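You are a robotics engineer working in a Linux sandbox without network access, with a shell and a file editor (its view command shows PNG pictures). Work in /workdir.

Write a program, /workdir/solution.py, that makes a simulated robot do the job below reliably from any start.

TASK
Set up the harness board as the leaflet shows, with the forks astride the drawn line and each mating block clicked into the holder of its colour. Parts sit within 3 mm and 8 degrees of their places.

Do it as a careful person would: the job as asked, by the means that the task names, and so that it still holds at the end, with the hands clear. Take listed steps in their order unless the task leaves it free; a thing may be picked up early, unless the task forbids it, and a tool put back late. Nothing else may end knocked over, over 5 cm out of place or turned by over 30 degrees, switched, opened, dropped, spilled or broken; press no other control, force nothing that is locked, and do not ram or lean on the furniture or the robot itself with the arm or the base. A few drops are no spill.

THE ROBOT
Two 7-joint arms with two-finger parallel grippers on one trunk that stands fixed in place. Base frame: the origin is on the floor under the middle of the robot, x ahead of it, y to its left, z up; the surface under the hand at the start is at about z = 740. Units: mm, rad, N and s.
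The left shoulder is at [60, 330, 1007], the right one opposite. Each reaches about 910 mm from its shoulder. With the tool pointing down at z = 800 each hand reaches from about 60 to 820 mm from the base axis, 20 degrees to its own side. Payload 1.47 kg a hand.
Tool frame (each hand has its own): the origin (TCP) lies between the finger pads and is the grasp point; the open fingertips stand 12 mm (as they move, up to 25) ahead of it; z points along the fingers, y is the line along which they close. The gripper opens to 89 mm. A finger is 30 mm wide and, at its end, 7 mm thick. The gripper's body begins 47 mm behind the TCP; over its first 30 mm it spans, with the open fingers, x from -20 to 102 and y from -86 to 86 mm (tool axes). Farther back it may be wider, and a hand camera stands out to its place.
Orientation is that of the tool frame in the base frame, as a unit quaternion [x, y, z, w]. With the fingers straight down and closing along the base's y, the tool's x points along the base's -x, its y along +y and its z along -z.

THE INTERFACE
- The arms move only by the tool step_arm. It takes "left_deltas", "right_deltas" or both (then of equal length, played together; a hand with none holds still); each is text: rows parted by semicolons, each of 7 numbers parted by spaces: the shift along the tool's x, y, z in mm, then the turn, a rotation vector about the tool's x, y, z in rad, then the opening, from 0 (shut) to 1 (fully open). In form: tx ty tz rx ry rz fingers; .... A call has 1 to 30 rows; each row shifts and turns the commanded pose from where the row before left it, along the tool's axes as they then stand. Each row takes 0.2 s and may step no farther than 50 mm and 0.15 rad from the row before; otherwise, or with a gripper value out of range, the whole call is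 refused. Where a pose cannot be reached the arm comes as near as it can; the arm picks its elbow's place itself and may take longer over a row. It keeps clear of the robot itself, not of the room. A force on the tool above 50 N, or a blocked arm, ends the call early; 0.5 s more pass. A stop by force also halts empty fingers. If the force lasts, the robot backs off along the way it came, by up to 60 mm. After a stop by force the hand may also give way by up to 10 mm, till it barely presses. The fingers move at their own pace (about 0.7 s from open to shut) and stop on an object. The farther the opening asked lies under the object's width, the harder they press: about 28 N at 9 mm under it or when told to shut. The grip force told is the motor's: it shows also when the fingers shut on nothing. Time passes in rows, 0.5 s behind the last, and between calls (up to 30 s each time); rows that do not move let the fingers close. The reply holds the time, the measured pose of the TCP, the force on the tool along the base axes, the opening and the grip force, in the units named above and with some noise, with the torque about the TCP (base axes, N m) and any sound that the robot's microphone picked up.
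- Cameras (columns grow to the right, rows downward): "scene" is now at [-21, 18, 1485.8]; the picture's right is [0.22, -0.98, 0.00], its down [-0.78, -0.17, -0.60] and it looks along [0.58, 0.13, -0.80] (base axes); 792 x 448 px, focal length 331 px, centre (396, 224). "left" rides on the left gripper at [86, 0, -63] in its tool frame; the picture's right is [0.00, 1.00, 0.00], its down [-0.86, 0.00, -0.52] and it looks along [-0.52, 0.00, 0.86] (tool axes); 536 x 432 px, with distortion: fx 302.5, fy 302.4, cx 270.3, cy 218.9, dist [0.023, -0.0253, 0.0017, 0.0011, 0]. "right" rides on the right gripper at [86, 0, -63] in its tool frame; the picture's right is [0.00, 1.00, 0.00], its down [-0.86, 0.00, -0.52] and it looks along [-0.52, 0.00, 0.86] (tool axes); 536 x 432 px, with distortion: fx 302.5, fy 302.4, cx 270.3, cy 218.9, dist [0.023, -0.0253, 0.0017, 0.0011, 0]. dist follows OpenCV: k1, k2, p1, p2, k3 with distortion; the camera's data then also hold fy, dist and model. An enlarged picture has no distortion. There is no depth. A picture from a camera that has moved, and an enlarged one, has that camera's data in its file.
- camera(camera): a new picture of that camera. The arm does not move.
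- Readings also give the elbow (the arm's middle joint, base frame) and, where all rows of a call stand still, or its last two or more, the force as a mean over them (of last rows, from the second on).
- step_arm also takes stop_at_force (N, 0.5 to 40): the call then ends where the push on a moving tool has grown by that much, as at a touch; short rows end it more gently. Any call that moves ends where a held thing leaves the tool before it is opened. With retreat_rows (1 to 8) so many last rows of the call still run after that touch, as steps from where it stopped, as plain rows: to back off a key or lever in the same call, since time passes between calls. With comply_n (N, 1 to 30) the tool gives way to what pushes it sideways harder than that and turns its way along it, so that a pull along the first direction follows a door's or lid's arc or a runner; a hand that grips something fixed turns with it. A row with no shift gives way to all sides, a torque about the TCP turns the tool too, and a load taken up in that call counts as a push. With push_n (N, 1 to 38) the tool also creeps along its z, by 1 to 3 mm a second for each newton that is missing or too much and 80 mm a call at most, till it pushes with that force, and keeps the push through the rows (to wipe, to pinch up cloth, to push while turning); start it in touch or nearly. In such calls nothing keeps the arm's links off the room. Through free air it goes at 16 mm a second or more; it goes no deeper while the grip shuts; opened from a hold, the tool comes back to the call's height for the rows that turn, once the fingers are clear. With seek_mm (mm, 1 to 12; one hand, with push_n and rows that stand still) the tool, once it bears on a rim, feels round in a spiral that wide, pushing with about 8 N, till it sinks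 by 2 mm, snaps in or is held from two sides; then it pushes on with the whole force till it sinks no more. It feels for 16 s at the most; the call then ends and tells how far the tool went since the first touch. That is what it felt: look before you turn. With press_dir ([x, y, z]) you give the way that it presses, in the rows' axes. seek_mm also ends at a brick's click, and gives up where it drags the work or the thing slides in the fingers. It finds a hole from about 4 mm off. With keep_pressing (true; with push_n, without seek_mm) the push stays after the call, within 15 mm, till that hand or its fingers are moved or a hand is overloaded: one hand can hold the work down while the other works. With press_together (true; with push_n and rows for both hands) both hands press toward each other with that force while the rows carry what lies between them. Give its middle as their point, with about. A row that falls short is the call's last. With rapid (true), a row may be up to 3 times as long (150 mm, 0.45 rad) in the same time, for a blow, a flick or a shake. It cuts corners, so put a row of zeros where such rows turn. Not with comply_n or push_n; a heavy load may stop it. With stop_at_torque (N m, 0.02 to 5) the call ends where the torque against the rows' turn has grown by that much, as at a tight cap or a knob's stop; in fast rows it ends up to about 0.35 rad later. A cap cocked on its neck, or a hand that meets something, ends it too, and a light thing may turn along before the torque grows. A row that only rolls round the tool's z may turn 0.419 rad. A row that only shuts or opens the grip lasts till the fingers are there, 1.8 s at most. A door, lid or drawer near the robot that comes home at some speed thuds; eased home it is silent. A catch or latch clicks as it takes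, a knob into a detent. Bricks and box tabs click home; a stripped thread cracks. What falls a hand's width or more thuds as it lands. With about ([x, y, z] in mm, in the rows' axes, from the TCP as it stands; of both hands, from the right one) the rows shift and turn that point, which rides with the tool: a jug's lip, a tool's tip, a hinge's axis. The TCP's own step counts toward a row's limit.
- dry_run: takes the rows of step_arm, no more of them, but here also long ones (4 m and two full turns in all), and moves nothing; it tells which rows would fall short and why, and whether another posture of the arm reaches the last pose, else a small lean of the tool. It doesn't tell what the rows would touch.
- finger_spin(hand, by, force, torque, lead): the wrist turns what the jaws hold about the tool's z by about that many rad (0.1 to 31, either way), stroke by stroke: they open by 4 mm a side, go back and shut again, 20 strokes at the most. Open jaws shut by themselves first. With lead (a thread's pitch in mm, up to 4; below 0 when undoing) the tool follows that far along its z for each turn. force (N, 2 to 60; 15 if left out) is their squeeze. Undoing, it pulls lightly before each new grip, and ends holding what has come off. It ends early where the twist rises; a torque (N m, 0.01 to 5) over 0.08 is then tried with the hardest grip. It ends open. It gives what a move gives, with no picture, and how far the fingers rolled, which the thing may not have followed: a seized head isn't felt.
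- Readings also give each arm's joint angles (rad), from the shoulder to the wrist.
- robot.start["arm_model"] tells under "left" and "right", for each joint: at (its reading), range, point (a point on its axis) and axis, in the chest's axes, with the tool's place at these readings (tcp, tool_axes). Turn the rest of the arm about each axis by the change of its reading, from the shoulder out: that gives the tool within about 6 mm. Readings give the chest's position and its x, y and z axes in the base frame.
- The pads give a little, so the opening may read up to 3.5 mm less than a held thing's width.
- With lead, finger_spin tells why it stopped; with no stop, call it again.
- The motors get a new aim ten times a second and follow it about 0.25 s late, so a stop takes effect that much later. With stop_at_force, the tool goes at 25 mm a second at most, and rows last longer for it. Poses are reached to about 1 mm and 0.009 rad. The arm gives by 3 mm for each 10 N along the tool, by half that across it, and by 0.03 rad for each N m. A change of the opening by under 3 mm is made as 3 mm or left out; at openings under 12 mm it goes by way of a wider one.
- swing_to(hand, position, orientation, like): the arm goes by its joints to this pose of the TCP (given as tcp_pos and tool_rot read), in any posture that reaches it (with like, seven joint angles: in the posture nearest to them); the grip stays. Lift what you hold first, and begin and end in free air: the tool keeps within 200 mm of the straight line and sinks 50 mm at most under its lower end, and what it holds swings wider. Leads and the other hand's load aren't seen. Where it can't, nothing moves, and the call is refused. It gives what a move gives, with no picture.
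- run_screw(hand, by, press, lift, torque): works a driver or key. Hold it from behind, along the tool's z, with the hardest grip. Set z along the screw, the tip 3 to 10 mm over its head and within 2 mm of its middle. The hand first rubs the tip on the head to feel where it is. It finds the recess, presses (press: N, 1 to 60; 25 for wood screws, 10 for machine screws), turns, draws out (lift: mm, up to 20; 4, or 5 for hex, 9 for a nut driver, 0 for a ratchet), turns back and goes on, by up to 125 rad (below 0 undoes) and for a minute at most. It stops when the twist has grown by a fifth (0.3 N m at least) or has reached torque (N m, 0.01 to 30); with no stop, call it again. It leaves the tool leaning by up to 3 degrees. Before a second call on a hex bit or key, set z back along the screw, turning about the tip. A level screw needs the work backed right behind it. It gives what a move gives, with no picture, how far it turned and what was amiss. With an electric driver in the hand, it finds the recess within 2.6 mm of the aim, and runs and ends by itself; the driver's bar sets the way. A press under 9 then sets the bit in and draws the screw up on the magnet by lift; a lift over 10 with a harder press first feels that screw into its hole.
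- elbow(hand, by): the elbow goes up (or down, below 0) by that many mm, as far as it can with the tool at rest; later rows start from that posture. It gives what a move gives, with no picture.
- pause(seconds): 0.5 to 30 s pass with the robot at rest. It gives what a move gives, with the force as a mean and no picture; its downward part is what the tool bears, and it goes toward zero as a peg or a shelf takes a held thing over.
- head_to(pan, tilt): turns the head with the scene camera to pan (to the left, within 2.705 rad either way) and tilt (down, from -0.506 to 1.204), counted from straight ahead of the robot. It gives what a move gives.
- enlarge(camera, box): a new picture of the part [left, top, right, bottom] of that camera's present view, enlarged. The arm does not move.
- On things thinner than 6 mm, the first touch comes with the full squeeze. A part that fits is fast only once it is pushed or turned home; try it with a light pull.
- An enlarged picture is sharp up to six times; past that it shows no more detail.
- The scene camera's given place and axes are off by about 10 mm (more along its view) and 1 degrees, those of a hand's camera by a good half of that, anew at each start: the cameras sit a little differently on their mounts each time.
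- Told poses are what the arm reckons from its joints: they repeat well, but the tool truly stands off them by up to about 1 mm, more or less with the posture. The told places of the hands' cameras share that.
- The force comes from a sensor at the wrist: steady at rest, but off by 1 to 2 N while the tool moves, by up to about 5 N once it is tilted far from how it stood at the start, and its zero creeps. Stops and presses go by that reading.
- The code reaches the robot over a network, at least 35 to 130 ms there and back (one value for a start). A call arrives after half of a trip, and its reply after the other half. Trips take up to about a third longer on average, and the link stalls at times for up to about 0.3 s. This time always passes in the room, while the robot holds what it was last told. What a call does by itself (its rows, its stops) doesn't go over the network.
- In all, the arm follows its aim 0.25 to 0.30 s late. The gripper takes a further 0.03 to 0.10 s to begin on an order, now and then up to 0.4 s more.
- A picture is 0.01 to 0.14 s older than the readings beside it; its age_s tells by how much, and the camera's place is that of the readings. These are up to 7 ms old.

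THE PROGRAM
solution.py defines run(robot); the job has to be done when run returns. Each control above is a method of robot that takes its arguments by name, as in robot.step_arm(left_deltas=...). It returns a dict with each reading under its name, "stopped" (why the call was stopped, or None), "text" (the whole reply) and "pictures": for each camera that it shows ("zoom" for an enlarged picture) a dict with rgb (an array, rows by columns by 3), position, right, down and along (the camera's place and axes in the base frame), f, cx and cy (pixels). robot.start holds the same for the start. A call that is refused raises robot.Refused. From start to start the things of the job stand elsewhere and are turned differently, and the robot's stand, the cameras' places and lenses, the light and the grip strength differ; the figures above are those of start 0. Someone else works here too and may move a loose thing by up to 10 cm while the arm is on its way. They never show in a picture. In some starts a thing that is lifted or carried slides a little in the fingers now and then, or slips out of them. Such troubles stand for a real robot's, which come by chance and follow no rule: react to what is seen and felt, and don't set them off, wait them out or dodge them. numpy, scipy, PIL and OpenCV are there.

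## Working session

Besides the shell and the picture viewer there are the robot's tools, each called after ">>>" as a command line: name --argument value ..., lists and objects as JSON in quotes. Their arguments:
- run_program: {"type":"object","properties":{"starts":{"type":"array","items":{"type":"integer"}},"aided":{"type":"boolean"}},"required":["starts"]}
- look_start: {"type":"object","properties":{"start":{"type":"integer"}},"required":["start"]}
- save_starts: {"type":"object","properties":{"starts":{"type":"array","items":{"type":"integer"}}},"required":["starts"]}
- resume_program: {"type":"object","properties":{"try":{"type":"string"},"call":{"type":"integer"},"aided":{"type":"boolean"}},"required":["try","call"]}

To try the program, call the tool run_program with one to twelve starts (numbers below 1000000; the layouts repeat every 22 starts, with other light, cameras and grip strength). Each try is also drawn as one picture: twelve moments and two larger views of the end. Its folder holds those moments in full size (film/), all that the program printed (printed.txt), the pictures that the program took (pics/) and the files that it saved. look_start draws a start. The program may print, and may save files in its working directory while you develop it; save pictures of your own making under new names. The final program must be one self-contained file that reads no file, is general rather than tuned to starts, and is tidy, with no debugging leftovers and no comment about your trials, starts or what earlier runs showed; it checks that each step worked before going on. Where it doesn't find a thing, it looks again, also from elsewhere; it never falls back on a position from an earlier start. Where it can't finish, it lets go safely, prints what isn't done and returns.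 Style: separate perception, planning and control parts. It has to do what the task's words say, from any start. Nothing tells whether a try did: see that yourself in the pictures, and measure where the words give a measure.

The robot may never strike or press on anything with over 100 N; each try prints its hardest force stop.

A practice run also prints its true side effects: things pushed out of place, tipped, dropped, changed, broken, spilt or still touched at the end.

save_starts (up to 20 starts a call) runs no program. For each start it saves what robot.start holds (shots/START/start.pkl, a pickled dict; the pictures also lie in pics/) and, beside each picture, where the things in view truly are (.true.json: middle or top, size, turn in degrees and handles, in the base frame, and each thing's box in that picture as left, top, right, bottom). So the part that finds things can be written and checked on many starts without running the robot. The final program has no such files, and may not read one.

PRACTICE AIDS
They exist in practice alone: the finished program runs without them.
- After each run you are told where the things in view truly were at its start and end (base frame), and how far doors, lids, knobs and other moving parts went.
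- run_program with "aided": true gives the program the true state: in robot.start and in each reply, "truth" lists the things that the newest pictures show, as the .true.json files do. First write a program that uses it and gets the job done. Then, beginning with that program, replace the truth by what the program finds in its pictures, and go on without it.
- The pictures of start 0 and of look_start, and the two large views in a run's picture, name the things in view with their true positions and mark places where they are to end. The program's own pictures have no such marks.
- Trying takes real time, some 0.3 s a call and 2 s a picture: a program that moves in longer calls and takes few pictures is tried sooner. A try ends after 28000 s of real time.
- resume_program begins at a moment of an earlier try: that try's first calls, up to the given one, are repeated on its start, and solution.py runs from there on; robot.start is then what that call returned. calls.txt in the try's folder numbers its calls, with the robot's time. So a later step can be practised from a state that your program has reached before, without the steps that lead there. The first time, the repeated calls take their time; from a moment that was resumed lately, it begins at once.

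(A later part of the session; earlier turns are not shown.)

```bash
cd /workdir; cat dev/src/60_control.py
```

```text
# ======================================================================
# Control: the arms and the cameras
# ======================================================================

class Setback(Exception):
    """A step didn't work out; the job looks again and carries on."""


class BadHold(Setback):
    """A setback after which the part in the fingers has to be taken anew."""


class Head:
    SIZE = (792, 448)

    def __init__(self, robot):
        self.robot = robot
        self.camera = Camera('scene')
        self.wide = None

    def turn_to(self, pan, tilt):
        self.robot.head_to(pan=pan, tilt=tilt)

    def look(self):
        self.wide = View(self.camera, self.robot.camera(camera='scene')['pictures']['scene'])
        return self.wide

    def look_closely(self, points):
        """An enlarged picture of the region around some points."""
        frame = framing(self.wide.project(points)[0], self.SIZE)
        return View(self.camera, self.robot.enlarge(camera='scene', box=frame)['pictures']['zoom'])


def framing(pixels, size):
    """The box with the picture's proportions that holds these pixels, at most six times enlarged."""
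    size = np.array(size, float)
    low, high = np.clip(pixels.min(0), 0, size), np.clip(pixels.max(0), 0, size)
    half = size * np.clip(((high - low) / size).max(), 1 / 6, 1) / 2
    centre = np.clip((low + high) / 2, half, size - half)
    return [int(round(v)) for v in np.r_[centre - half, centre + half]]


@dataclass
class Hold:
    """A part in the fingers, and the seat that it is meant for."""
    part: Part
    grasp: Grasp
    seat: Seat
    setbacks: int = 0


class Arm:
    SIZE = (536, 432)

    def __init__(self, robot, side):
        self.robot, self.side = robot, side
        self.camera = Camera(side)
        self.opening = FULL_OPENING
        self.hold = None
        self.snapped = False
        self._read(robot.start)
        self.wide = View(self.camera, robot.start['pictures'][side], self.tool, self.width)

    def _read(self, reply):
        side = self.side
        self.tool = pose(Rotation.from_quat(reply[f'{side}_tool_rot']).as_matrix(), reply[f'{side}_tcp_pos'])
        self.joints = np.array(reply[f'{side}_joint angles'], float)
        self.width = reply[f'{side}_width']
        self.snapped |= 'snap' in str(reply.get('heard'))
        if self.hold is not None:
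            self.hold.part.pose = self.tool @ inverse(self.hold.grasp.tool)
        return reply

    @property
    def load(self):
        """The pieces of the part held, in the tool frame."""
        if self.hold is None:
            return []
        return [apply(inverse(self.hold.grasp.tool), piece) for piece in self.hold.part.kind.shape.pieces]

    @property
    def cloud(self):
        """Points on the hand and its load, in the tool frame."""
        return np.vstack([gripper_points(round(self.width)), *self.load])

    def find_load_at(self, where):
        """Take note of the true pose of the part held."""
        self.hold.part.pose = where
        self.hold.grasp = replace(self.hold.grasp, tool=inverse(where) @ self.tool)

    def look(self):
        reply = self.robot.camera(camera=self.side)
        self.wide = View(self.camera, reply['pictures'][self.side], self.tool, self.width, self.load)
        return self.wide

    def look_closely(self, points):
        """An enlarged picture of the region around some points."""
        local = apply(inverse(self.tool @ self.camera.mount @ self.camera.correction), points)
        pixels = local[:, :2] / local[:, 2:] * self.wide.f + self.wide.matrix[:2, 2]
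        reply = self.robot.enlarge(camera=self.side, box=framing(pixels, self.SIZE))
        return View(self.camera, reply['pictures']['zoom'], self.tool, self.width)

    def look_at(self, part):
        return self.look_closely(part.middle + box(*[part.kind.shape.radius] * 3))

    def _play(self, rows, **options):
        """Run rows of shifts and turns; tells whether they were stopped."""
        lines = [' '.join(f'{v:.5f}' for v in (*row, self.opening / FULL_OPENING)) for row in rows]
        for first in range(0, len(lines), 30):
            text = {f'{self.side}_deltas': ';'.join(lines[first:first + 30])}
            if self._read(self.robot.step_arm(**text, **options))['stopped']:
                return True
        return False

    def _rows_to(self, target, step):
        change = inverse(self.tool) @ target
        spin = Rotation.from_matrix(change[:3, :3]).as_rotvec()
        count = int(max(1, np.ceil(np.linalg.norm(change[:3, 3]) / step), np.ceil(np.linalg.norm(spin) / 0.1)))
        return [np.r_[Rotation.from_rotvec(-spin * i / count).apply(change[:3, 3]), spin] / count
                for i in range(count)]

    def move(self, target, step=25.0, **options):
        """Go in a straight line; tells whether something stopped the move."""
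        return self._play(self._rows_to(target, step), **options)

    def set_opening(self, width):
        self.opening = float(np.clip(width, 0, FULL_OPENING))
        self._play([np.zeros(6)])

    def swing(self, joints, tool=None):
        """Go by the joints to a nearby posture."""
        tool = forward(self.side, joints)[0][0] if tool is None else tool
        try:
            reply = self.robot.swing_to(hand=self.side, position=tool[:3, 3].tolist(), like=joints.tolist(),
                                        orientation=Rotation.from_matrix(tool[:3, :3]).as_quat().tolist())
        except self.robot.Refused as refusal:
            raise Setback(f'the {self.side} arm cannot get there ({refusal})') from None
        return bool(self._read(reply)['stopped'])

    def route_to(self, target, space, like=None):
        goal = posture_for(self.side, target, space, like)
        return None if goal is None else plan_route(self.side, self.joints, goal, self.cloud, space)

    def travel(self, target, space, like=None):
        """Go to a tool pose around the obstacles."""
        route = self.route_to(target, space, like)
        if route is None and self.climb(space):
            route = self.route_to(target, space, like)
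        if route is None:
            raise Setback(f'the {self.side} arm has no free way')
        hops = in_hops(self.side, route)
        for joints in hops:
            if self.swing(joints, target if joints is hops[-1] else None):
                raise Setback(f'the {self.side} arm was stopped on its way')
        distance, angle = apart(self.tool, target)
        if distance > 8 or angle > 4:
            raise Setback(f'the {self.side} arm fell short')

    def climb(self, space):
        """Go some way straight up, if there is room; tells whether that worked."""
        higher = shift(z=min(90, CEILING - self.tool[2, 3])) @ self.tool
        return (higher[2, 3] > self.tool[2, 3] + 10 and posture_for(self.side, higher, space, self.joints) is not None
                and not self.move(higher, 5, stop_at_force=6))

    def hover(self, tool, space):
        """Go to the pose above a tool pose, in a posture from which the arm can reach down to it."""
        self.travel(hover_over(tool, self.cloud), space, posture_for(self.side, tool, space))

    def approach(self, target):
        """Go in a straight line through what should be free air."""
        if self.move(target, 5, stop_at_force=6):
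            raise Setback(f'the {self.side} hand met something')

    def feel_down(self, target, force):
        """Go gently to a pose, or till the push reaches force; returns how far above it the tool ends."""
        self.snapped = False
        self.move(target, 1, stop_at_force=force)
        return self.tool[2, 3] - target[2, 3]

    def rise(self):
        """Go straight up till the hand and its load clear all parts."""
        height = CRUISE_Z - apply(self.tool, self.cloud)[:, 2].min()
        if height > 2 and self.move(shift(z=height) @ self.tool, 15):
            raise Setback(f'the {self.side} hand was stopped as it rose')

    def grips(self, grip):
        """Whether the fingers stand as far apart as the faces of a grip."""
        return grip.width - 4 < self.width < grip.span + 3

    def let_go(self):
        grasp, self.hold = self.hold.grasp, None
        self.set_opening(grasp.opening)
```

```bash
cd /workdir; cat dev/src/70_job.py
```

```text
# ======================================================================
# The job
# ======================================================================

PARKED = {side: tool_pose((230, 520 * SIGN[side], 1080)) for side in SIDES}
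MOST_SETBACKS = 20
MOST_MOVES = 70
SAG = 0.8       # how far the tool goes on after a gentle touch
# Shifts along the line of sight and turns that are tried in turn when a part misses its seat.
DITHERS = ((0, 0), (0, 0), (0, 5), (1.8, 0), (0, -5), (-1.8, 0), (3.5, 0), (-3.5, 0))


def board_stations(side, board):
    """What the hand's camera is to look at, as (target, distance, heading, tilt)."""
    ahead = bearing(side, board[:3, 3])
    return [(board[:3, 3], distance, ahead + SIGN[side] * heading, tilt)
            for distance, heading, tilt in ((260, 70, 10), (300, 0, -5), (260, -70, 10), (280, -130, 25))]


def survey_stations(side, board, round_):
    """Stations that cover an arm's half of the bench; they differ from round to round."""
    random = np.random.default_rng(round_)
    stations = []
    for x, y, heading, tilt in ((450, 430, -45, 0), (600, 430, -90, 15), (750, 150, -45, 0),
                                (330, 0, 90, 0), (600, 300, 135, 0), (750, 300, 135, 15)):
        x, y, heading = (x, y, heading) + min(round_, 1) * random.uniform(-1, 1, 3) * (50, 50, 30)
        stations.append((np.array([x, y * SIGN[side], TABLE_Z]), 400, heading * SIGN[side], tilt))
    return stations[:3] + board_stations(side, board) + stations[3:]


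class Job:
    def __init__(self, robot):
        self.head = Head(robot)
        self.arms = {side: Arm(robot, side) for side in SIDES}
        self.rough = np.full(MAP.size, 900, np.float32)
        self.bench = None
        self.surveys = self.moves = 0
        self.dead_ends = Counter()
        self.aim = None
        self.mishaps = []

    # ---- Looking over the bench

    @property
    def busy_arm(self):
        return next((arm for arm in self.arms.values() if arm.hold is not None), None)

    @property
    def held(self):
        return [arm.hold.part for arm in self.arms.values() if arm.hold is not None]

    def space(self):
        return Space(self.rough) if self.bench is None else self.bench.space(*self.held)

    def park(self, *sides):
        for side in sides:
            if apart(self.arms[side].tool, PARKED[side])[0] > 10:
                self.arms[side].travel(PARKED[side], self.space())

    def overview(self):
        """The board's rough pose and rough heights, from the head."""
        for pan in (0.0, 0.3, -0.3):
            self.head.turn_to(pan, 0.92)
            wide = self.head.look()
            board, share = match_board(wide)
            if share > 0.35:
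                halves = [self.head.look_closely(box((250, 950), y, (740, 800))) for y in ((-620, 20), (-20, 620))]
                return board, rough_heights([wide] + halves)
        raise Setback('the board is not in sight')

    def tour(self, arm, stations, space):
        """The views from those of the stations that the arm can get to."""
        views = []
        for station in stations:
            tool = plan_viewpoint(arm.side, arm.camera.mount, *station, space, arm.cloud)
            if tool is not None and arm.route_to(tool, space) is not None:
                arm.travel(tool, space)
                views.append(arm.look())
        arm.travel(PARKED[arm.side], space)
        return views

    def survey(self):
        """Find the board, the parts and what else stands on the bench."""
        self.park(*SIDES)
        near, self.rough = self.overview()
        space, round_ = Space(self.rough), self.surveys
        self.surveys += 1
        views = [view for side, arm in self.arms.items()
                 for view in self.tour(arm, survey_stations(side, near, round_), space)]
        board = locate_board(views, near, [arm.camera for arm in self.arms.values() if self.bench is None])
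        if board is None:
            raise Setback('the views of the board disagree')
        seated = self.bench.still_seated(board, views) if self.bench else []
        loose = find_parts(views, board, parts_besides(seated + self.held), seated)
        heights, racks = map_heights(views, board, seated + loose, self.rough)
        self.bench = Bench(board, seated + loose + self.held, heights, racks, self.mishaps)
        self.bench.adopt_those_in_place(loose)

    def look_for_changes(self, arm):
        """Take a picture and make sure that what it shows is still where it was."""
        view, bench = arm.look(), self.bench
        gone = [part for part in bench.parts if part not in self.held and is_gone(part, view)]
        if gone or wood_is_gone(view, bench.board, bench.racks):
            raise Setback('something on the bench has moved')

    def inspect(self):
        """Look at the board from several sides and make sure that all parts are still in it."""
        bench = self.bench
        self.park(*SIDES)
        arm = self.arms['left' if bench.board[1, 3] > 0 else 'right']
        views = self.tour(arm, board_stations(arm.side, bench.board), self.space())
        board = locate_board(views, bench.board)
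        if board is None or len(bench.still_seated(board, views)) < len(bench.parts) - len(bench.loose_parts()):
            raise Setback('the board is not as it was left')

    # ---- Taking a part

    def take(self, part, seat, move):
        for _ in range(4):
            arm = self.arms[move.side]
            self.park(*set(SIDES) - {move.side})
            self.aim = part.pose @ move.grasp.tool
            arm.set_opening(move.grasp.opening + FINGER_PLAY)
            arm.hover(self.aim, self.space())
            self.look_for_changes(arm)
            where = sight_resting(part, arm.look_at(part))
            if where is None:
                raise Setback(f'a {part.kind.name} is not where it was')
            part.pose = where
            move = self.bench.errand(part, seat).from_rest(where, extra=lambda side, tool: 3 * (
                side != arm.side or not is_near(tool, self.aim)))
            if move is None:
                raise Setback(f'a {part.kind.name} cannot be taken as it lies')
            if move.side == arm.side and is_near(where @ move.grasp.tool, self.aim):
                return self.grasp(arm, Hold(part, move.grasp, seat))
        raise Setback(f'no grasp suits a {part.kind.name}')

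    def grasp(self, arm, hold):
        part, grip = hold.part, hold.grasp.grip
        tool = part.pose @ hold.grasp.tool
        room = room_for_hand(grip, tool[None], self.bench.space(part))[0]
        arm.set_opening(hold.grasp.opening + min(FINGER_PLAY, room - 2))
        arm.approach(hover_over(tool, arm.cloud))
        arm.approach(shift(z=6) @ tool)
        arm.approach(tool)
        arm.set_opening(grip.width - 12)
        arm.hold = hold
        if not arm.grips(grip):
            raise Setback(f'the fingers missed a {part.kind.name}')
        arm.rise()
        self.sight_load(arm, arm.look_at(part), grip.edge_on)

    def sight_load(self, arm, view, keep_distance):
        """Measure how the part sits in the fingers; its distance from the camera may be better known already."""
        part, grip = arm.hold.part, arm.hold.grasp.grip
        where = sight_held(part, grip, view) if arm.grips(grip) else None
        if where is None:
            raise BadHold(f'a {part.kind.name} has slipped')
        arm.find_load_at(as_far_as(part.pose, where, view.eye) if keep_distance else where)

    # ---- Putting it down or in

    def put(self, arm):
        hold = arm.hold
        move = self.bench.errand(hold.part, hold.seat).from_hand(arm.side, hold.grasp)
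        if move is None:
            raise BadHold(f'there is no way on with a {hold.part.kind.name}')
        self.aim = move.goal @ hold.grasp.tool
        arm.hover(self.aim, self.space())
        self.look_for_changes(arm)
        if move.final:
            self.insert(arm, move.goal)
        else:
            self.set_down(arm, move.goal)

    def set_down(self, arm, goal):
        hold = arm.hold
        self.sight_load(arm, arm.look_at(hold.part), hold.grasp.grip.edge_on)
        tool = goal @ hold.grasp.tool
        arm.approach(hover_over(tool, arm.cloud))
        arm.approach(shift(z=6) @ tool)
        arm.feel_down(shift(z=-5) @ tool, 3)
        arm.let_go()
        hold.part.pose = goal
        arm.rise()

    def insert(self, arm, goal):
        hold = arm.hold
        part, seat, depth = hold.part, hold.seat, hold.part.kind.depth
        for attempt, (farther, spin) in enumerate(DITHERS):
            arm.approach(shift(z=depth + 9) @ goal @ hold.grasp.tool)
            view = arm.look_closely(apply(goal, box(45, 45, (depth, depth + 45))))
            self.sight_load(arm, view, attempt > 0 or hold.grasp.grip.edge_on)
            goal = self.sight_goal(hold, view)
            eye = apply(inverse(arm.tool), view.eye[None])
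            aside = farther * unit((goal[:3, 3] - view.eye) * (1, 1, 0))
            short = self.push_in(arm, shift(*aside) @ goal @ turn('z', spin) @ hold.grasp.tool)
            if arm.snapped if part.kind is BLOCK else short < depth / 2:
                return self.leave_in_seat(arm, goal)
            if short > depth - 6:
                arm.find_load_at(as_felt(part.pose, apply(arm.tool, eye)[0], short - depth))
        raise BadHold(f'the {seat.name} does not go in')

    def sight_goal(self, hold, view):
        """The pose of the seat in a close view, turned as the part is."""
        where = sight_seat(hold.seat, self.bench.board, view, self.bench.parts)
        if where is None:
            raise Setback(f'the place of the {hold.seat.name} is not in sight')
        return min(where @ symmetric_turns(hold.part.kind), key=lambda goal: apart(goal, hold.part.pose)[1])

    def push_in(self, arm, tool):
        """Lower the load to its seat, firmly once it has entered; returns how far above it the load ends."""
        kind = arm.hold.part.kind
        arm.approach(shift(z=kind.depth + 5) @ tool)
        short = arm.feel_down(shift(z=-4) @ tool, 5) - 4 + SAG
        if kind is BLOCK and short < kind.depth - 3:
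            for force in (30, 38):
                if not arm.snapped:
                    arm.feel_down(shift(z=-20) @ tool, force)
        elif 2.5 < short < kind.depth - 4:
            short = arm.feel_down(shift(z=-6) @ tool, 12) - 6 + SAG
        return short

    def leave_in_seat(self, arm, goal):
        """Let go and, unless a snap has told so, make sure by sight that the part is home."""
        part, seat = arm.hold.part, arm.hold.seat
        arm.let_go()
        part.pose = goal
        arm.rise()
        if part.kind is not BLOCK and not is_home(part, arm.look_at(part)):
            raise Setback(f'the {seat.name} does not stand right')
        part.seat = seat

    # ---- Setbacks

    def back_off(self, keep_load):
        """Get the hands clear of the bench; a load is kept through one setback at most."""
        for arm in self.arms.values():
            if arm.hold is not None and not arm.grips(arm.hold.grasp.grip):
                self.bench.parts.remove(arm.hold.part)
                arm.let_go()
            arm.rise()
            if arm.hold is not None:
                arm.hold.setbacks += 1
                if arm.hold.setbacks > 1 or not keep_load:
                    self.put_aside(arm)

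    def put_aside(self, arm):
        """Put the load on a free part of the table or, failing that, on whatever is under it."""
        move = self.bench.errand(arm.hold.part, None).from_hand(arm.side, arm.hold.grasp)
        if move is not None and arm.hold.setbacks < 4:
            arm.hover(move.goal @ arm.hold.grasp.tool, self.space())
        height = apply(arm.tool, arm.cloud)[:, 2].min() - TABLE_Z
        if not arm.move(shift(z=15 - height) @ arm.tool, 3, stop_at_force=5):
            arm.feel_down(shift(z=-25) @ arm.tool, 3)
        arm.let_go()
        arm.rise()

    # ---- The whole

    def assemble(self):
        """Work through the leaflet; a step is left unfinished only after several fresh looks."""
        for step in leaflet_steps():
            while (seats := self.bench.ready_seats(step)) and self.moves < MOST_MOVES:
                if self.busy_arm is None:
                    plan = plan_next(self.bench, seats)
                    if plan is None:
                        self.dead_ends[step[0].kind] += 1
                        if self.dead_ends[step[0].kind] > 3:
                            break
                        raise Setback(f'no {step[0].kind.name} can be taken')
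                    self.moves += 1
                    self.take(*plan)
                self.put(self.busy_arm)
                self.aim = None

    def carry_out(self, troubles):
        """Do the job, looking over the bench anew after each setback, and end with the hands clear."""
        keep_load = True
        for rounds_left in range(MOST_SETBACKS, -4, -1):
            try:
                self.back_off(keep_load and rounds_left > 0)
                if rounds_left > 0:
                    self.survey()
                    self.assemble()
                    self.inspect()
                return self.park(*SIDES)
            except troubles as trouble:
                print(f'Setback: {trouble}.')
                keep_load = not isinstance(trouble, BadHold)
                if self.aim is not None:
                    self.mishaps.append(self.aim)
                self.aim = None


def run(robot):
    job = Job(robot)
    job.carry_out((Setback, robot.Refused, ValueError))
    seats = sum(leaflet_steps(), [])
    undone = job.bench.open_seats(seats) if job.bench else seats
    print('Not done: ' + '; '.join(seat.name for seat in undone) + '.' if undone else 'The board is set up.')
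```

```bash
cd /workdir; cat dev/src/40_space.py dev/src/44_grasps.py
```

```text
# ======================================================================
# Planning: free space, postures and routes
# ======================================================================

class Space:
    """Sideways distance to the nearest obstacle, for points at any height."""
    LEVELS = np.r_[np.arange(TABLE_Z, 830, 2), np.arange(830, CEILING + 1, 15)]

    def __init__(self, heights, solids=()):
        self.heights = heights.copy()
        for shape, where in solids:
            for piece in shape.pieces:
                corners = apply(where, piece)
                covered = fill_hulls(MAP.size, [MAP.pixels(corners)]) > 0
                self.heights[covered] = np.maximum(self.heights[covered], corners[:, 2].max())
        layers, count = [np.zeros(MAP.size, np.uint8)], -1
        for z in self.LEVELS:
            free = (self.heights <= z).astype(np.uint8)
            if free.sum() == count:
                layers.append(layers[-1])
                continue
            count = free.sum()
            cells = np.minimum(cv2.distanceTransform(free, cv2.DIST_L2, 5), 120)
            layers.append((np.maximum(cells - 0.5, 0) * MAP.cell).astype(np.uint8))
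        self.layers = np.array(layers)
        self.layer_at = np.searchsorted(self.LEVELS, TABLE_Z - 1 + np.arange(CEILING - TABLE_Z + 3), 'right')

    def room(self, points, headroom=0.0):
        """Distance from each point to anything that reaches within headroom of its height."""
        height = (points[..., 2] - (headroom + TABLE_Z - 1)).astype(np.int32)
        return self.layers[(self.layer_at[np.clip(height, 0, len(self.layer_at) - 1)], *MAP.index(points))]

    def clearance(self, poses, points, headroom):
        """Least room around a cloud of points, at each of the poses."""
        poses, points = poses.astype(np.float32), points.astype(np.float32)
        return np.concatenate([self.room(apply(poses[i:i + 400], points), headroom).min(1)
                               for i in range(0, len(poses), 400)] + [np.zeros(0)])

    def arm_is_clear(self, elbows, wrists):
        forearm = elbows[:, None] + np.linspace(0, 1, 6)[:, None] * (wrists - elbows)[:, None]
        return self.room(forearm, 70).min(1) > 60


def strain(joints, swivel):
    """How awkward postures are: 0 is easy, inf is out of the question."""
    margin = np.minimum(joints - JOINT_LOW, JOINT_HIGH - joints)
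    q1, q3, q4, q5, q6 = (joints[..., i] for i in (0, 2, 3, 4, 5))
    cost = (2.5 * (1 - swivel) + 0.15 * q5 ** 2 + 0.05 * (q1 ** 2 + q3 ** 2)
            + (np.clip(0.4 - margin, 0, None) ** 2).sum(-1) * 15
            + np.clip(1.25 - q4, 0, None) ** 2 * 6 + np.clip(q4 - 2.5, 0, None) ** 2 * 15
            + np.clip(0.3 - q6, 0, None) ** 2 + np.clip(q6 - 2.0, 0, None) ** 2 * 5)
    allowed = ((margin.min(-1) > 0.12) & (swivel > -0.1) & (q4 > 0.72) & (q4 < 2.85)
               & (np.abs(q5) < 2.3) & (q6 > -0.9) & (q6 < 2.5))
    return np.where(allowed, cost, np.inf)


def best_postures(side, tools, space, like=None, samples=72):
    """The easiest posture for each tool pose (near like, if given) and its cost."""
    spins = np.linspace(JOINT_LOW[6] + 0.125, JOINT_HIGH[6] - 0.125, samples)
    postures, costs = np.zeros((len(tools), 7)), np.full(len(tools), np.inf)
    wrists = tools[:, :3, 3] - WRIST_TO_TOOL[2] * tools[:, :3, 2]
    within = np.flatnonzero(np.linalg.norm(wrists - SHOULDER[side], axis=1) < 720)
    for index in np.array_split(within, len(within) // 300 + 1) if len(within) else ():
        joints, swivel = solve_arm(side, tools[index], spins)
        cost = strain(joints, swivel)
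        liking = 0 if like is None else np.nan_to_num(3 * ((joints - like) ** 2).sum(-1))
        best = (np.arange(len(index)), (cost + liking).argmin(1))
        postures[index], costs[index] = joints[best], cost[best]
    found = np.flatnonzero(np.isfinite(costs))
    if len(found):
        costs[found[~space.arm_is_clear(*forward(side, postures[found])[1:])]] = np.inf
    return postures, costs


def posture_for(side, tool, space, like=None):
    postures, costs = best_postures(side, tool[None], space, like, samples=360)
    return postures[0] if np.isfinite(costs[0]) else None


def plan_route(side, start, goal, cloud, space):
    """Postures to pass on the way from start to goal, in a detour over the obstacles if need be."""
    def drawn_in(joints, share):
        wrist = forward(side, joints)[2][0] - SHOULDER[side]
        bearing = np.arctan2(wrist[1], wrist[0]) * MIRROR[side][0]
        return joints + share * (np.array([bearing, -0.55, 0, 2.1, 0, 1.6, joints[6]]) - joints)

    def margin(route):
        path = np.vstack([np.linspace(a, b, int(np.abs(b - a).max() / 0.035) + 2)
                          for a, b in zip(route, route[1:])])
        tools, elbows, wrists = forward(side, path)
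        away = np.minimum(*(np.abs(path - end).max(1) for end in (start, goal)))
        wanted = np.clip(2 + 80 * away, 0, 18)
        blocked = ~space.arm_is_clear(elbows, wrists) & (away > 0.1)
        return (space.clearance(tools, cloud, 10) - wanted - 30 * blocked).min()

    routes = [[start, goal]]
    for share, inset in ((0.12, 0.3), (0.25, 0.2), (0.25, 0.0), (0.5, 0.1), (0.5, 0.0), (1.0, 0.0)):
        vias = [drawn_in(start + t * (goal - start), share) for t in (inset, 1 - inset)]
        routes.append([start, *vias, goal])
    margins = []
    for route in routes:
        margins.append(margin(route))
        if margins[-1] >= 0:
            return route
    return routes[int(np.argmax(margins))] if max(margins) > -8 else None


def in_hops(side, route):
    """A route cut into hops so short that the tool stays near a straight line in each."""
    hops = []
    for a, b in zip(route, route[1:]):
        for count in range(1, 12):
            tools = forward(side, np.linspace(a, b, 2 * count + 1))[0][:, :3, 3]
            bulge = np.linalg.norm(tools[1::2] - (tools[:-1:2] + tools[2::2]) / 2, axis=1).max()
            if bulge < 45 and (np.abs(b - a) / count < (1.1, 1.1, 1.1, 1.1, 1.1, 1.1, 2.6)).all():
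                break
        hops += list(np.linspace(a, b, count + 1)[1:])
    return hops


def plan_viewpoint(side, mount, target, distance, heading, tilt, space, cloud):
    """A tool pose from which the hand's camera looks at target about as wished, or None."""
    tools, wishes = [], []
    for swing, lift, farther in product((0, 25, -25, 50, -50), (0, 15, -15, 30), (0, 50, 110)):
        tool = tool_pose((0, 0, 0), heading + swing, tilt + lift)
        spot = apply(tool @ mount, np.array([[0, -0.12, 1]]) * (distance + farther))[0]
        tools.append(shift(*(target - spot)) @ tool)
        wishes.append(abs(swing) / 25 + abs(lift) / 20 + farther / 40)
    tools = np.array(tools)
    costs = best_postures(side, tools, space)[1] + wishes
    costs[space.clearance(tools, cloud, 25) < 25] = np.inf
    return tools[costs.argmin()] if np.isfinite(costs.min()) else None


def bearing(side, point):
    """Heading from a shoulder to a point."""
    x, y = point[:2] - SHOULDER[side][:2]
    return np.degrees(np.arctan2(y, x))


# ======================================================================
# Planning: grasps, and the moves that bring a part to its seat
# ======================================================================

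TILTS = (-40.0, 68.0)   # from the camera's side down to the camera's side up
PEG_IN_SIGHT = 5.0      # with more tilt, a post's flange hides its peg from the camera
OVER_FLOOR = 3.0        # least height of a fingertip over what a part rests on
CRUISE_Z = 832.0        # the hand and its load travel above this height
FINGER_PLAY = 7.0       # least gap that the open fingers leave around a part
BITES = ((29, 0.0), (13, 2.0))  # how deep a part goes between the fingers, and the cost of that
REGRASP = 3.0           # the cost of putting a part down and taking it again


@dataclass(frozen=True, eq=False)
class Grasp:
    tool: np.ndarray    # in the part's frame
    grip: Grip
    cost: float

    @property
    def opening(self):
        """The least opening at which the fingers pass the part."""
        return self.grip.span + FINGER_PLAY


def symmetric_turns(kind):
    return np.array([turn('z', angle) for angle in range(0, 360, kind.symmetry)])


def floors_of(kind):
    """The planes, as (up, height) in the part's frame, on which it rests or sits when home."""
    turns = [grip.frame for grip in kind.grips] if kind.round else symmetric_turns(kind)
    ups = [sign * turned[:3, :3] @ rest[2, :3] for rest in kind.rests for turned in turns
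           for sign in ((1, -1) if kind.round else (1,))]
    ups = np.unique(np.round(ups, 4) + 0.0, axis=0)
    return [(up, (kind.shape.corners @ up).min()) for up in ups] + [(np.array([0.0, 0.0, 1.0]), kind.depth)]


def best_bite(grip, axes, floors, depth):
    """The tool's pose with these axes at which the pads cover most of a grip's faces, and that area.

    The faces count up to depth mm behind the fingertips.
    """
    tip = fingertip(grip.width)
    face = np.array(list(product(*(np.arange(0.5 - half, half) for half in grip.half))))
    face = apply(inverse(axes) @ grip.frame, np.insert(face, 1, 0, axis=1))
    offsets = np.array(list(product(np.arange(-12, 12.1, 2), [0], np.arange(-45, 5, 0.5))))
    relative = face - offsets[:, None]
    on_pad = (np.abs(relative[..., 0]) < 15) & (relative[..., 2] < tip) & (relative[..., 2] > tip - depth)
    merits = on_pad.sum(1) - 0.3 * np.abs(offsets[:, 0]) + 0.1 * offsets[:, 2]
    corners = apply(axes, (box(16, 0, (tip, tip)) + offsets[:, None]).reshape(-1, 3))
    for up, height in floors:
        merits[(corners @ up).reshape(len(offsets), -1).min(1) < height + OVER_FLOOR] = 0
    return axes @ shift(*offsets[merits.argmax()]), merits.max()


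@lru_cache(maxsize=None)
def grasps_of(kind):
    """The grasps that work between any two ways of resting or sitting."""
    grasps, floors = [], floors_of(kind)
    for grip, angle in product(kind.grips, np.arange(28) * 90 / 7):
        axes = grip.frame @ turn('y', angle)
        if grip.at_foot and abs(axes[2, 2]) > 0.3:
            continue
        facing = [(up, height) for up, height in floors
                  if up @ axes[:3, 2] < -np.cos(np.radians(TILTS[1])) and abs(up @ axes[:3, 1]) < 0.1]
        bites = []
        for (depth, extra), pair in product(BITES, combinations_with_replacement(facing, 2)):
            tool, area = best_bite(grip, axes, pair, depth)
            if area > 50 and all(apart(tool, other)[0] > (3 if extra else 0.1) for other, _ in bites):
                bites.append((tool, 150 / area + extra + 3 * grip.at_foot))
        grasps += [Grasp(tool @ turn('z', flip), grip, cost) for tool, cost in bites for flip in (0, 180)]
    return grasps


@lru_cache(maxsize=None)
def gripping_points(grip):
    """Points on the fingers, open and shut, and on the rest of the hand."""
    opening = grip.span + FINGER_PLAY
    fingers = finger_pieces(opening) + finger_pieces(grip.width)[::4]
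    return (np.vstack([surface_points(piece, 8) for piece in fingers]),
            np.vstack([surface_points(piece, 16) for piece in housing_pieces(opening)]))


def room_for_hand(grip, tools, space):
    fingers, housing = gripping_points(grip)
    return np.minimum(space.clearance(tools, fingers, 1.5), space.clearance(tools, housing, 4) - 2)


def tilt_of(tools):
    return np.degrees(np.arctan2(tools[..., 2, 0], -tools[..., 2, 2]))


def upright_enough(tools):
    tilts = tilt_of(tools)
    return (tilts > TILTS[0]) & (tilts < TILTS[1]) & (np.abs(tools[..., 2, 1]) < 0.4)


def free_spots(space, count):
    """Places on the table with room around them, well apart and within easy reach."""
    places = np.array(list(product(range(270, 700, 15), range(-450, 451, 15), [TABLE_Z + 2])), float)
    room = space.room(places).astype(float)
    merit = np.where(room > 40, np.minimum(room, 100) - 0.08 * np.abs(places[:, :2] - (420, 0)).sum(1), -np.inf)
    spots = []
    while len(spots) < count and np.isfinite(merit.max()):
        spots.append(places[merit.argmax(), :2])
        merit[np.linalg.norm(places[:, :2] - spots[-1], axis=1) < 120] = -np.inf
    return spots


@dataclass
class Move:
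    """One arm holds a part in a grasp and brings it to a pose: its seat or a stop on the table."""
    cost: float
    side: str
    grasp: Grasp
    goal: np.ndarray
    final: bool


class Errand:
    """The ways of bringing a part to a seat: directly, or after one or two stops on the table.

    Without a seat, the part is only to be put out of the way. Mishaps are the tool poses
    at which something has gone wrong before.
    """

    def __init__(self, part, seat_pose, space, mishaps):
        self.kind, self.space, self.mishaps = part.kind, space, mishaps
        self.seating = seat_pose is not None
        self.spin = np.eye(4)
        if self.kind.round and abs(part.pose[2, 2]) < 0.9:
            self.spin = turn('z', np.degrees(np.arctan2(part.pose[2, 1], part.pose[2, 0])))
        self.grasps = [Grasp(self.spin @ grasp.tool, grasp.grip, grasp.cost) for grasp in grasps_of(self.kind)]
        if self.seating:
            self.stages = [(seat_pose @ symmetric_turns(self.kind), 0.0)]
        else:
            self.stages = [self._stops]

    def _holding(self, side, grasps, poses, fine=False):
        """What it costs (grasps, poses) to hold the part at each pose; fine work wants an upright hand."""
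        tools = poses[None] @ np.array([grasp.tool for grasp in grasps])[:, None]
        costs = np.where(upright_enough(tools), 0.0, np.inf)
        costs += (tilt_of(tools) / (28 if fine else 70)) ** 2 + (tools[..., 2, 1] / 0.15) ** 2
        if fine:
            costs += [[4 * grasp.grip.edge_on] for grasp in grasps]
            costs[(tilt_of(tools) > PEG_IN_SIGHT) & self.kind.round] = np.inf
        for mishap in self.mishaps:
            costs += 2.5 * (np.abs(tools - mishap) < (0.15, 0.15, 0.15, 15)).all((-1, -2))
        open_ = np.isfinite(costs)
        costs[open_] += 0.5 * best_postures(side, tools[open_], self.space, samples=48)[1]
        for grip in {grasp.grip for grasp in grasps}:
            open_ = np.isfinite(costs) & np.array([grasp.grip is grip for grasp in grasps])[:, None]
            room = room_for_hand(grip, tools[open_], self.space)
            costs[open_] += np.where(room >= 2, 12 / np.maximum(room, 2) ** 1.3, np.inf)
        open_ = np.isfinite(costs)
        hovering = best_postures(side, shift(z=CRUISE_Z - TABLE_Z) @ tools[open_], self.space, samples=48)[1]
        costs[open_] += 0.1 * hovering
        return costs

    @cached_property
    def _stops(self):
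        """Poses on the table, upright or lying, and the risk that the part topples at each."""
        lying = [self.kind.rests[1] @ turned @ inverse(self.spin) for turned in symmetric_turns(self.kind)]
        if self.kind is FORK:
            lying += [self.kind.rests[2] @ turned for turned in symmetric_turns(self.kind)]
        spots = free_spots(self.space, 8)
        places = [(UPRIGHT, spot) for spot in spots] + list(product(lying, spots[:4]))
        stops = np.array([resting(self.kind, rest, yaw, *spot, TABLE_Z) for rest, spot in places
                          for yaw in range(0, 360, 30)]).reshape(-1, 4, 4)
        return stops, 3.0 * self.kind.top_heavy * (stops[:, 2, 2] > 0.9)

    def _stage(self, stage):
        """The goals that lie so many moves from the seat, and what it costs to go on from each."""
        if stage == len(self.stages):
            stops, risks = self._stops
            worth = np.full(len(stops), np.inf)
            for side in SIDES:
                moves = sorted(self._onward(side, self.grasps, stage - 1), key=lambda move: move.cost)
                for rest in np.unique(stops[:, 2, :3].round(2), axis=0):
                    alike = np.abs(stops[:, 2, :3] - rest).max(1) < 0.01
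                    usable = [move for move in moves if upright_enough(stops[alike][0] @ move.grasp.tool)][:16]
                    if usable:
                        costs = self._holding(side, [move.grasp for move in usable], stops[alike])
                        worth[alike] = np.minimum(worth[alike], (costs.T + [move.cost for move in usable]).min(1))
            open_ = np.isfinite(worth)
            self.stages.append((stops[open_], (worth + risks)[open_] + REGRASP))
        return self.stages[stage]

    def _onward(self, side, grasps, stage):
        """For each grasp that has one, the best move to a goal of a stage."""
        goals, worth = self._stage(stage)
        if not grasps or not len(goals):
            return []
        final = self.seating and stage == 0
        costs = self._holding(side, grasps, goals, final) + worth
        return [Move(row.min() + grasp.cost, side, grasp, goals[row.argmin()], final)
                for grasp, row in zip(grasps, costs) if np.isfinite(row.min())]

    def _best(self, starts, stops):
        """The cheapest move, given what it costs each arm to get each grasp."""
        best = None
        for stage in range(1 + stops * self.seating):
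            if best is not None and best.cost < 4 + stage * (REGRASP + 1.5):
                break
            for side, costs in starts.items():
                for move in self._onward(side, sorted(costs, key=costs.get)[:80], stage):
                    move.cost += costs[move.grasp]
                    if best is None or move.cost < best.cost:
                        best = move
        return best

    def ease(self, where):
        """The least cost of getting hold of the part at this pose."""
        return min(self._holding(side, self.grasps, where[None]).min() for side in SIDES)

    def from_rest(self, where, stops=2, extra=lambda side, tool: 0):
        """The best first move for the part at this pose, or None."""
        starts = {}
        for side in SIDES:
            costs = self._holding(side, self.grasps, where[None])[:, 0]
            starts[side] = {grasp: cost + extra(side, where @ grasp.tool)
                            for grasp, cost in zip(self.grasps, costs) if np.isfinite(cost)}
        return self._best(starts, stops)

    def from_hand(self, side, grasp):
        """The best move for the part as an arm holds it, or None."""
        return self._best({side: {grasp: 1.0}}, 2)


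def hover_over(tool, cloud):
    """The pose straight above a tool pose at which the hand and its load clear all parts."""
    return shift(z=max(45.0, CRUISE_Z - apply(tool, cloud)[:, 2].min())) @ tool


def is_near(tool, other):
    """Whether a short straight move leads from one tool pose to the other."""
    distance, angle = apart(tool, other)
    return distance < 20 and angle < 20
```

```bash
cd /workdir; cat dev/src/00_head.py dev/src/10_models.py dev/src/48_bench.py
```

```text
"""Set up the harness board: four posts, five forks, three holders, three mating blocks.

The file has these parts: geometry, models (parts, board, robot), perception,
planning, control and the job itself. Lengths are in mm and poses are 4x4
matrices; angles are in degrees, joint angles in radians.
"""
from collections import Counter
from dataclasses import dataclass, field, replace
from functools import cached_property, lru_cache
from itertools import combinations_with_replacement, product

import cv2
import numpy as np
from scipy import fft
from scipy.optimize import least_squares
from scipy.spatial import ConvexHull
from scipy.spatial.transform import Rotation


# ======================================================================
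# Geometry
# ======================================================================

def pose(rotation, position=(0, 0, 0)):
    matrix = np.eye(4)
    matrix[:3, :3] = rotation
    matrix[:3, 3] = position
    return matrix


def shift(x=0.0, y=0.0, z=0.0):
    return pose(np.eye(3), (x, y, z))


def turn(axis, degrees):
    return pose(Rotation.from_euler(axis, degrees, degrees=True).as_matrix())


def twist(vector):
    """Pose from a shift and a rotation vector in degrees."""
    return pose(Rotation.from_rotvec(vector[3:], degrees=True).as_matrix(), vector[:3])


def inverse(matrix):
    return np.linalg.inv(matrix)


def apply(matrix, points):
    """Points (n, 3) moved by a pose, or by each of an array of poses."""
    return points @ np.swapaxes(matrix[..., :3, :3], -1, -2) + matrix[..., None, :3, 3]


def apart(a, b):
    """Distance and angle between two poses."""
    cosine = (np.trace(a[:3, :3].T @ b[:3, :3]) - 1) / 2
    return np.linalg.norm(a[:3, 3] - b[:3, 3]), np.degrees(np.arccos(np.clip(cosine, -1, 1)))


def unit(vectors):
    return vectors / (np.linalg.norm(vectors, axis=-1, keepdims=True) + 1e-12)


def box(x, y, z):
    """Corners of a box; a single number stands for a range about zero."""
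    ranges = [r if isinstance(r, tuple) else (-r, r) for r in (x, y, z)]
    return np.array(list(product(*ranges)), float)


def bevelled(corners, size):
    """Corners of a box with all its edges cut back."""
    inward = np.sign(corners.mean(0) - corners) * size
    return np.vstack([corners + inward * (1 - axis) for axis in np.eye(3)])


def loft(*levels):
    """Corners of a convex solid from (half x, half y, z) rectangles."""
    return np.vstack([box(x, y, (z, z))[::2] for x, y, z in levels])


def lathe(*levels):
    """Corners of a convex round solid from (radius, z) circles."""
    angles = np.radians(np.arange(0, 360, 15))
    return np.vstack([np.c_[r * np.cos(angles), r * np.sin(angles), np.full(len(angles), z)]
                      for r, z in levels])


def along(start, end, spacing):
    """Evenly spread points on a segment, its ends left out."""
    count = max(1, int(round(np.linalg.norm(end - start) / spacing)))
    return start + (np.arange(count)[:, None] + 0.5) / count * (end - start)


class Shape:
    """A union of convex pieces, with sample points on the edges that a camera can see.

    Openings are dark rectangles (x, y, z, half x, half y) in faces that look up.
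    """

    def __init__(self, pieces, openings=(), spacing=1.5):
        self.pieces = pieces
        self.corners = np.vstack(pieces)
        self.middle = (self.corners.min(0) + self.corners.max(0)) / 2
        self.radius = np.linalg.norm(self.corners - self.middle, axis=1).max()
        hulls = [ConvexHull(piece) for piece in pieces]
        planes = [np.unique(hull.equations.round(5), axis=0) for hull in hulls]
        self.planes = np.array([np.resize(p, (max(map(len, planes)), 4)) for p in planes])
        edges = [edge for hull in hulls for edge in self._hull_edges(hull)]
        edges += [edge for opening in openings for edge in self._rim_edges(*opening)]
        samples = [along(edge[0], edge[1], spacing) for edge in edges]
        owner = np.repeat(np.arange(len(edges)), [len(s) for s in samples])
        start, end, self.face_a, self.face_b, self.outward, self.rim = (
            np.array(column)[owner] for column in zip(*edges))
        self.points = np.vstack(samples)
        self.tangents = unit(end - start)
        self.lengths = np.linalg.norm(end - start, axis=1) / np.bincount(owner)[owner]
        self.sharp = (self.face_a * self.face_b).sum(1) < np.cos(np.radians(50))

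    @staticmethod
    def _hull_edges(hull):
        for face, neighbours in enumerate(hull.neighbors):
            for corner, other in enumerate(neighbours):
                a, b = hull.equations[[face, other], :3]
                if other > face and a @ b < 0.9999:
                    start, end = hull.points[np.delete(hull.simplices[face], corner)]
                    yield start, end, a, b, unit(a + b), False

    @staticmethod
    def _rim_edges(x, y, z, half_x, half_y):
        up = np.array([0.0, 0.0, 1.0])
        for outward in np.array([[1.0, 0, 0], [-1, 0, 0], [0, 1, 0], [0, -1, 0]]):
            centre = (x, y, z) + outward * (half_x, half_y, 0)
            half = np.cross(up, outward) * (half_x - 0.8, half_y - 0.8, 0)
            yield centre - half, centre + half, up, up, outward, True

    def first_hit(self, eye, targets):
        """Where the rays from eye meet the shape (1 is at the target, inf is a miss)."""
        height = self.planes[..., :3] @ eye + self.planes[..., 3]
        slope = np.einsum('pkc,nc->npk', self.planes[..., :3], targets - eye, optimize=True)
        slope[np.abs(slope) < 1e-9] = 1e-9
        crossing = -height / slope
        enter = np.where(slope < 0, crossing, -np.inf).max(2)
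        leave = np.where(slope > 0, crossing, np.inf).min(2)
        return np.where(enter < leave, enter, np.inf).min(1)


# ======================================================================
# Models: the parts, the board, the leaflet's plan and the robot
# ======================================================================

TABLE_Z = 740.0
BOARD_Z = 760.0
PITCH = 40.0

UNSEEN, OTHER, TABLE, WOOD, RED, GREEN, BLUE, YELLOW, DARK, PALE, HAND = range(11)
COLOURS = {'red': RED, 'green': GREEN, 'blue': BLUE}


def peg(x=0.0):
    return loft((2.45, 2.45, 0), (3.82, 3.82, 2.2), (3.82, 3.82, 14)) + (x, 0, 0)


@dataclass(frozen=True, eq=False)
class Grip:
    """Two opposite faces that the pads may close on."""
    frame: np.ndarray   # midway between the faces, with y along the closing line
    width: float        # between the faces
    span: float         # of the part along the closing line, where the fingers pass it
    half: tuple         # half the faces' extent along the frame's x and z
    edge_on: bool = False   # the hand's camera sees little of the part in this grip
    at_foot: bool = False   # good only for shifting a part that lies


def side_grip(azimuth, width, span, half, low, high, **traits):
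    return Grip(shift(z=(low + high) / 2) @ turn('z', azimuth - 90), width, span, (half, (high - low) / 2), **traits)


@dataclass(frozen=True, eq=False)
class Kind:
    """A kind of part. Its frame has the origin at the tip of its peg or plug and z up."""
    name: str
    shape: Shape
    grips: tuple
    rests: tuple        # rotations in which it can rest: upright, lying, then the rare ones
    symmetry: int       # it fits again after this turn about z
    depth: float        # how far it sinks when it goes home
    round: bool = False
    top_heavy: bool = False


UPRIGHT, HEAD_DOWN = np.eye(4), turn('x', 180)

POST = Kind(
    'post',
    Shape([peg(), lathe((9.45, 14), (9.45, 18)), lathe((7, 18), (7, 54)),
           lathe((7, 54), (9.9, 55.7), (9.9, 60), (8.4, 61.5))]),
    (*(side_grip(azimuth, 20, 20, 6, 52, 63) for azimuth in range(0, 180, 30)),
     side_grip(90, 19, 19, 6, 8, 20, at_foot=True)),
    (UPRIGHT, turn('x', 90), HEAD_DOWN), symmetry=90, depth=14, round=True, top_heavy=True)

FORK = Kind(
    'fork',
    Shape([peg()] + [bevelled(piece, 0.95) for piece in (
        box(8, 8, (14, 18)), box(5.75, 5.75, (16, 36)), box(12.75, 5.8, (34, 40)),
        box((-12.8, -9), 5.8, (37, 61.8)), box((9, 12.8), 5.8, (37, 61.8)))]),
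    (side_grip(0, 26, 26, 6, 34, 62), side_grip(90, 12, 16, 13, 34, 62, edge_on=True),
     *(side_grip(azimuth, 16, 16, 6, 6, 18, at_foot=True) for azimuth in (0, 90))),
    (UPRIGHT, turn('x', 92.6), turn('y', 76), HEAD_DOWN), symmetry=180, depth=14, top_heavy=True)

HOLDER = Kind(
    'holder',
    Shape([peg(-20), peg(20), box(27.85, 12.9, (14.2, 29.9))], [(0, 0, 29.9, 12.35, 7.3)]),
    (side_grip(0, 56, 56, 13, 14, 30), side_grip(90, 26, 26, 16, 14, 30)),
    (UPRIGHT, turn('x', 90), turn('x', 53), turn('y', 90), HEAD_DOWN), symmetry=180, depth=14)

BLOCK = Kind(
    'block',
    Shape([loft((10.65, 5.75, 0), (12, 7, 1.85), (12, 7, 11.5)), box(13.95, 8.85, (11.1, 29.9))],
          [(x, 0, 29.9, 5.05, 5.65) for x in (-6.65, 6.65)]),
    (side_grip(0, 28, 28, 9, 11, 30), side_grip(90, 18, 18, 14, 11, 30),
     Grip(shift(z=15) @ turn('x', 90), 30, 30, (11, 6))),
    (UPRIGHT, turn('x', 90), turn('y', 90), HEAD_DOWN), symmetry=180, depth=11)

KINDS = (POST, FORK, HOLDER, BLOCK)


def resting(kind, rest, yaw, x, y, floor):
    """Pose of a part that rests on a floor with its middle over (x, y)."""
    turned = turn('z', yaw) @ rest
    middle = turned[:3, :3] @ kind.shape.middle
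    return shift(x - middle[0], y - middle[1], floor - (kind.shape.corners @ turned[2, :3]).min()) @ turned


def hole(column, row):
    """Place in the board's frame, whose origin is in the middle of the top face.

    Columns count from the left and rows from the back, with the red stripe in front.
    """
    return shift((column - 3) * PITCH, (2 - row) * PITCH)


BOARD_HALF = (146.0, 102.0)
STRIPE_WIDTH = 8.0
BOARD = Shape([box(*BOARD_HALF, (-20, 0))],
              [(*hole(c, r)[:3, 3], 4.0, 4.0) for c in range(7) for r in range(5)], spacing=2.2)


@dataclass(frozen=True, eq=False)
class Seat:
    """Where the leaflet wants a part: its pose in the board's frame."""
    kind: Kind
    colour: int
    pose: np.ndarray
    name: str


@lru_cache(maxsize=None)
def leaflet_steps():
    """The leaflet's steps in their order, each a list of seats."""
    def seat(kind, colour, column, row, yaw, top=0, name=''):
        where = hole(column, row) @ shift(z=top - kind.depth) @ turn('z', yaw)
        return Seat(kind, colour, where, f'{name} {kind.name} at column {column}, row {row}'.strip())

    posts = [(0, 0, 0), (2, 0, 0), (2, 2, 0), (4, 2, 0)]
    forks = [(2, 1, 0), (4, 3, 0), (1, 2, 90), (3, 2, 90), (5, 1, 90)]
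    holders = {'red': (0, 2.5, 90), 'blue': (6, 0.5, 90), 'green': (4.5, 4, 0)}
    return [[seat(POST, YELLOW, *place) for place in posts],
            [seat(FORK, DARK, *place) for place in forks],
            [seat(HOLDER, COLOURS[name], *place, 0, name) for name, place in holders.items()],
            [seat(BLOCK, COLOURS[name], *place, 16, name) for name, place in holders.items()]]


SIDES = ('left', 'right')
SIGN = {'left': 1, 'right': -1}
FULL_OPENING = 89.0
POINTING_DOWN = turn('y', 180)


def tool_pose(position, heading=0.0, tilt=0.0):
    """Tool pointing down with its camera looking toward heading; tilt lifts the camera."""
    return shift(*position) @ turn('z', heading) @ POINTING_DOWN @ turn('y', tilt)


def fingertip(width):
    """How far the fingertips stand ahead of the tool point at this opening."""
    return np.sqrt(55 ** 2 - (width / 2 - 9) ** 2) - 29.7


def finger_pieces(width):
    """Boxes around the fingers and their links, in the tool frame."""
    tip, inner = fingertip(width), width / 2
    knuckle = min(inner + 53, 86)
    one = [box(16, (inner, inner + 7), (tip - 38, tip)),
           box(8, (inner, inner + 12), (tip - 38, tip - 10)),
           box(12, (inner, inner + 19), (tip - 50, tip - 38)),
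           np.vstack([box(16, (inner, inner + 33), (tip - 50, tip - 50))[::2],
                      box(18, (inner, knuckle), (tip - 72, tip - 72))[::2]])]
    return one + [piece * (1, -1, 1) for piece in one]


def housing_pieces(width):
    """Boxes around the gripper's body, its camera and the wrist, in the tool frame."""
    return [box(20, min(width / 2 + 53, 86), (-85, fingertip(width) - 72)),
            np.vstack([box((-23, 33), 50, (-47, -47))[::2], box((-36, 38), 55, (-85, -85))[::2]]),
            box((-38, 40), 55, (-150, -85)),
            box(44, 44, (-290, -150)),
            box((-57, -30), 16, (-120, -80)),
            box((30, 116), 16, (-98, -57))]


def surface_points(piece, spacing):
    """Points on the faces of a box given as eight corners in the order of box()."""
    corners = piece.reshape(2, 2, 2, 3)
    steps = []
    for axis in range(3):
        length = np.linalg.norm(np.diff(corners, axis=axis), axis=-1).max()
        steps.append(np.linspace(0, 1, int(np.ceil(length / spacing)) + 1))
    grid = np.array(list(product(*steps)))
    grid = grid[((grid == 0) | (grid == 1)).any(1)]
    u, v, w = (np.c_[1 - column, column] for column in grid.T)
    return np.einsum('ni,nj,nk,ijkc->nc', u, v, w, corners)


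@lru_cache(maxsize=None)
def gripper_points(width):
    return np.vstack([surface_points(piece, 8) for piece in finger_pieces(width)]
                     + [surface_points(piece, 18) for piece in housing_pieces(width)])


def suits(part, seat):
    return part.kind is seat.kind and part.colour == seat.colour


def parts_besides(parts):
    """The (kind, colour) of each part that the leaflet needs besides these."""
    needed = [(seat.kind, seat.colour) for step in leaflet_steps() for seat in step]
    for part in parts:
        needed.remove((part.kind, part.colour))
    return needed


@dataclass
class Bench:
    """What is known of the bench."""
    board: np.ndarray
    parts: list
    heights: np.ndarray
    racks: np.ndarray
    mishaps: list

    def space(self, *left_out):
        solids = [(part.kind.shape, part.pose) for part in self.parts if part not in left_out]
        return Space(self.heights, solids + [(BOARD, self.board)])

    def move_board(self, board):
        self.board = board
        for part in self.parts:
            if part.seat is not None:
                part.pose = board @ part.seat.pose

    def loose_parts(self):
        return [part for part in self.parts if part.seat is None]

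    def open_seats(self, seats):
        return [seat for seat in seats if all(part.seat is not seat for part in self.parts)]

    def ready_seats(self, seats):
        """The open seats, less those of blocks whose holder isn't in place."""
        holders = [part.colour for part in self.parts if part.kind is HOLDER and part.seat is not None]
        return [seat for seat in self.open_seats(seats) if seat.kind is not BLOCK or seat.colour in holders]

    def still_seated(self, board, views):
        """The seated parts that the views still show, on the board as it now lies."""
        self.move_board(board)
        return [part for part in self.parts if part.seat is not None
                and sum(is_gone(part, view) for view in views) < 2]

    def adopt_those_in_place(self, parts):
        """Count as seated the parts that stand in their holes already."""
        for part, seat in product(parts, sum(leaflet_steps()[:3], [])):
            offsets = [apart(part.pose @ turned, self.board @ seat.pose) for turned in symmetric_turns(seat.kind)]
            if suits(part, seat) and self.open_seats([seat]) and any(
                    distance < 4 and (angle < 15 or seat.kind.round) for distance, angle in offsets):
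                part.seat = seat
        self.move_board(self.board)

    def remoteness(self, seat):
        return min(np.linalg.norm((self.board @ seat.pose)[:2, 3] - SHOULDER[side][:2]) for side in SIDES)

    def errand(self, part, seat):
        return Errand(part, None if seat is None else self.board @ seat.pose, self.space(part), self.mishaps)

    def hemmed_in(self):
        """The loose parts that will be hard to get at once the posts and the forks stand."""
        standing = [Part(seat.kind, seat.colour, self.board @ seat.pose)
                    for seat in self.open_seats(sum(leaflet_steps()[:2], []))]
        later = replace(self, parts=self.parts + standing)
        return [part for part in self.loose_parts()
                if any(np.linalg.norm(part.middle - other.middle) < 150 for other in standing)
                and later.errand(part, None).ease(part.pose) > max(3.5, self.errand(part, None).ease(part.pose) + 1)]


def plan_next(bench, seats):
    """The part to take next, the seat that it is meant for and the first move; or None.

    The remotest seat is served first, while the board is still clear. A part that lies on the board,
    would be hemmed in or is next to one that can't be taken is put out of the way (its seat is None).
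    """
    def cheapest(parts, seat):
        errands = {part: bench.errand(part, seat) for part in parts}
        best = None
        for stops in (0, 2):
            for part, errand in errands.items():
                move = errand.from_rest(part.pose, stops) if best is None or best[2].cost > 8 or not stops else None
                if move is not None and (best is None or move.cost < best[2].cost):
                    best = part, seat, move
        return best

    loose = bench.loose_parts()
    on_board = [part for part in loose if (np.abs(apply(inverse(bench.board), part.corners)[:, :2])
                                           < np.subtract(BOARD_HALF, 8)).all(1).any()]
    urgent = on_board or bench.hemmed_in()
    seats = sorted(seats, key=bench.remoteness, reverse=True)
    wishes = [([part for part in urgent if suits(part, seat)], seat) for seat in seats] + [(urgent, None)]
    wishes += [([part for part in loose if suits(part, seat)], seat) for seat in seats]
    needed = [part for part in loose if any(suits(part, seat) for seat in seats)]
    wishes += [([part for part in loose if any(0 < np.linalg.norm(part.middle - other.middle) < 110
                                               for other in needed)], None)]
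    return next(filter(None, (cheapest(parts, seat) for parts, seat in wishes)), None)
```

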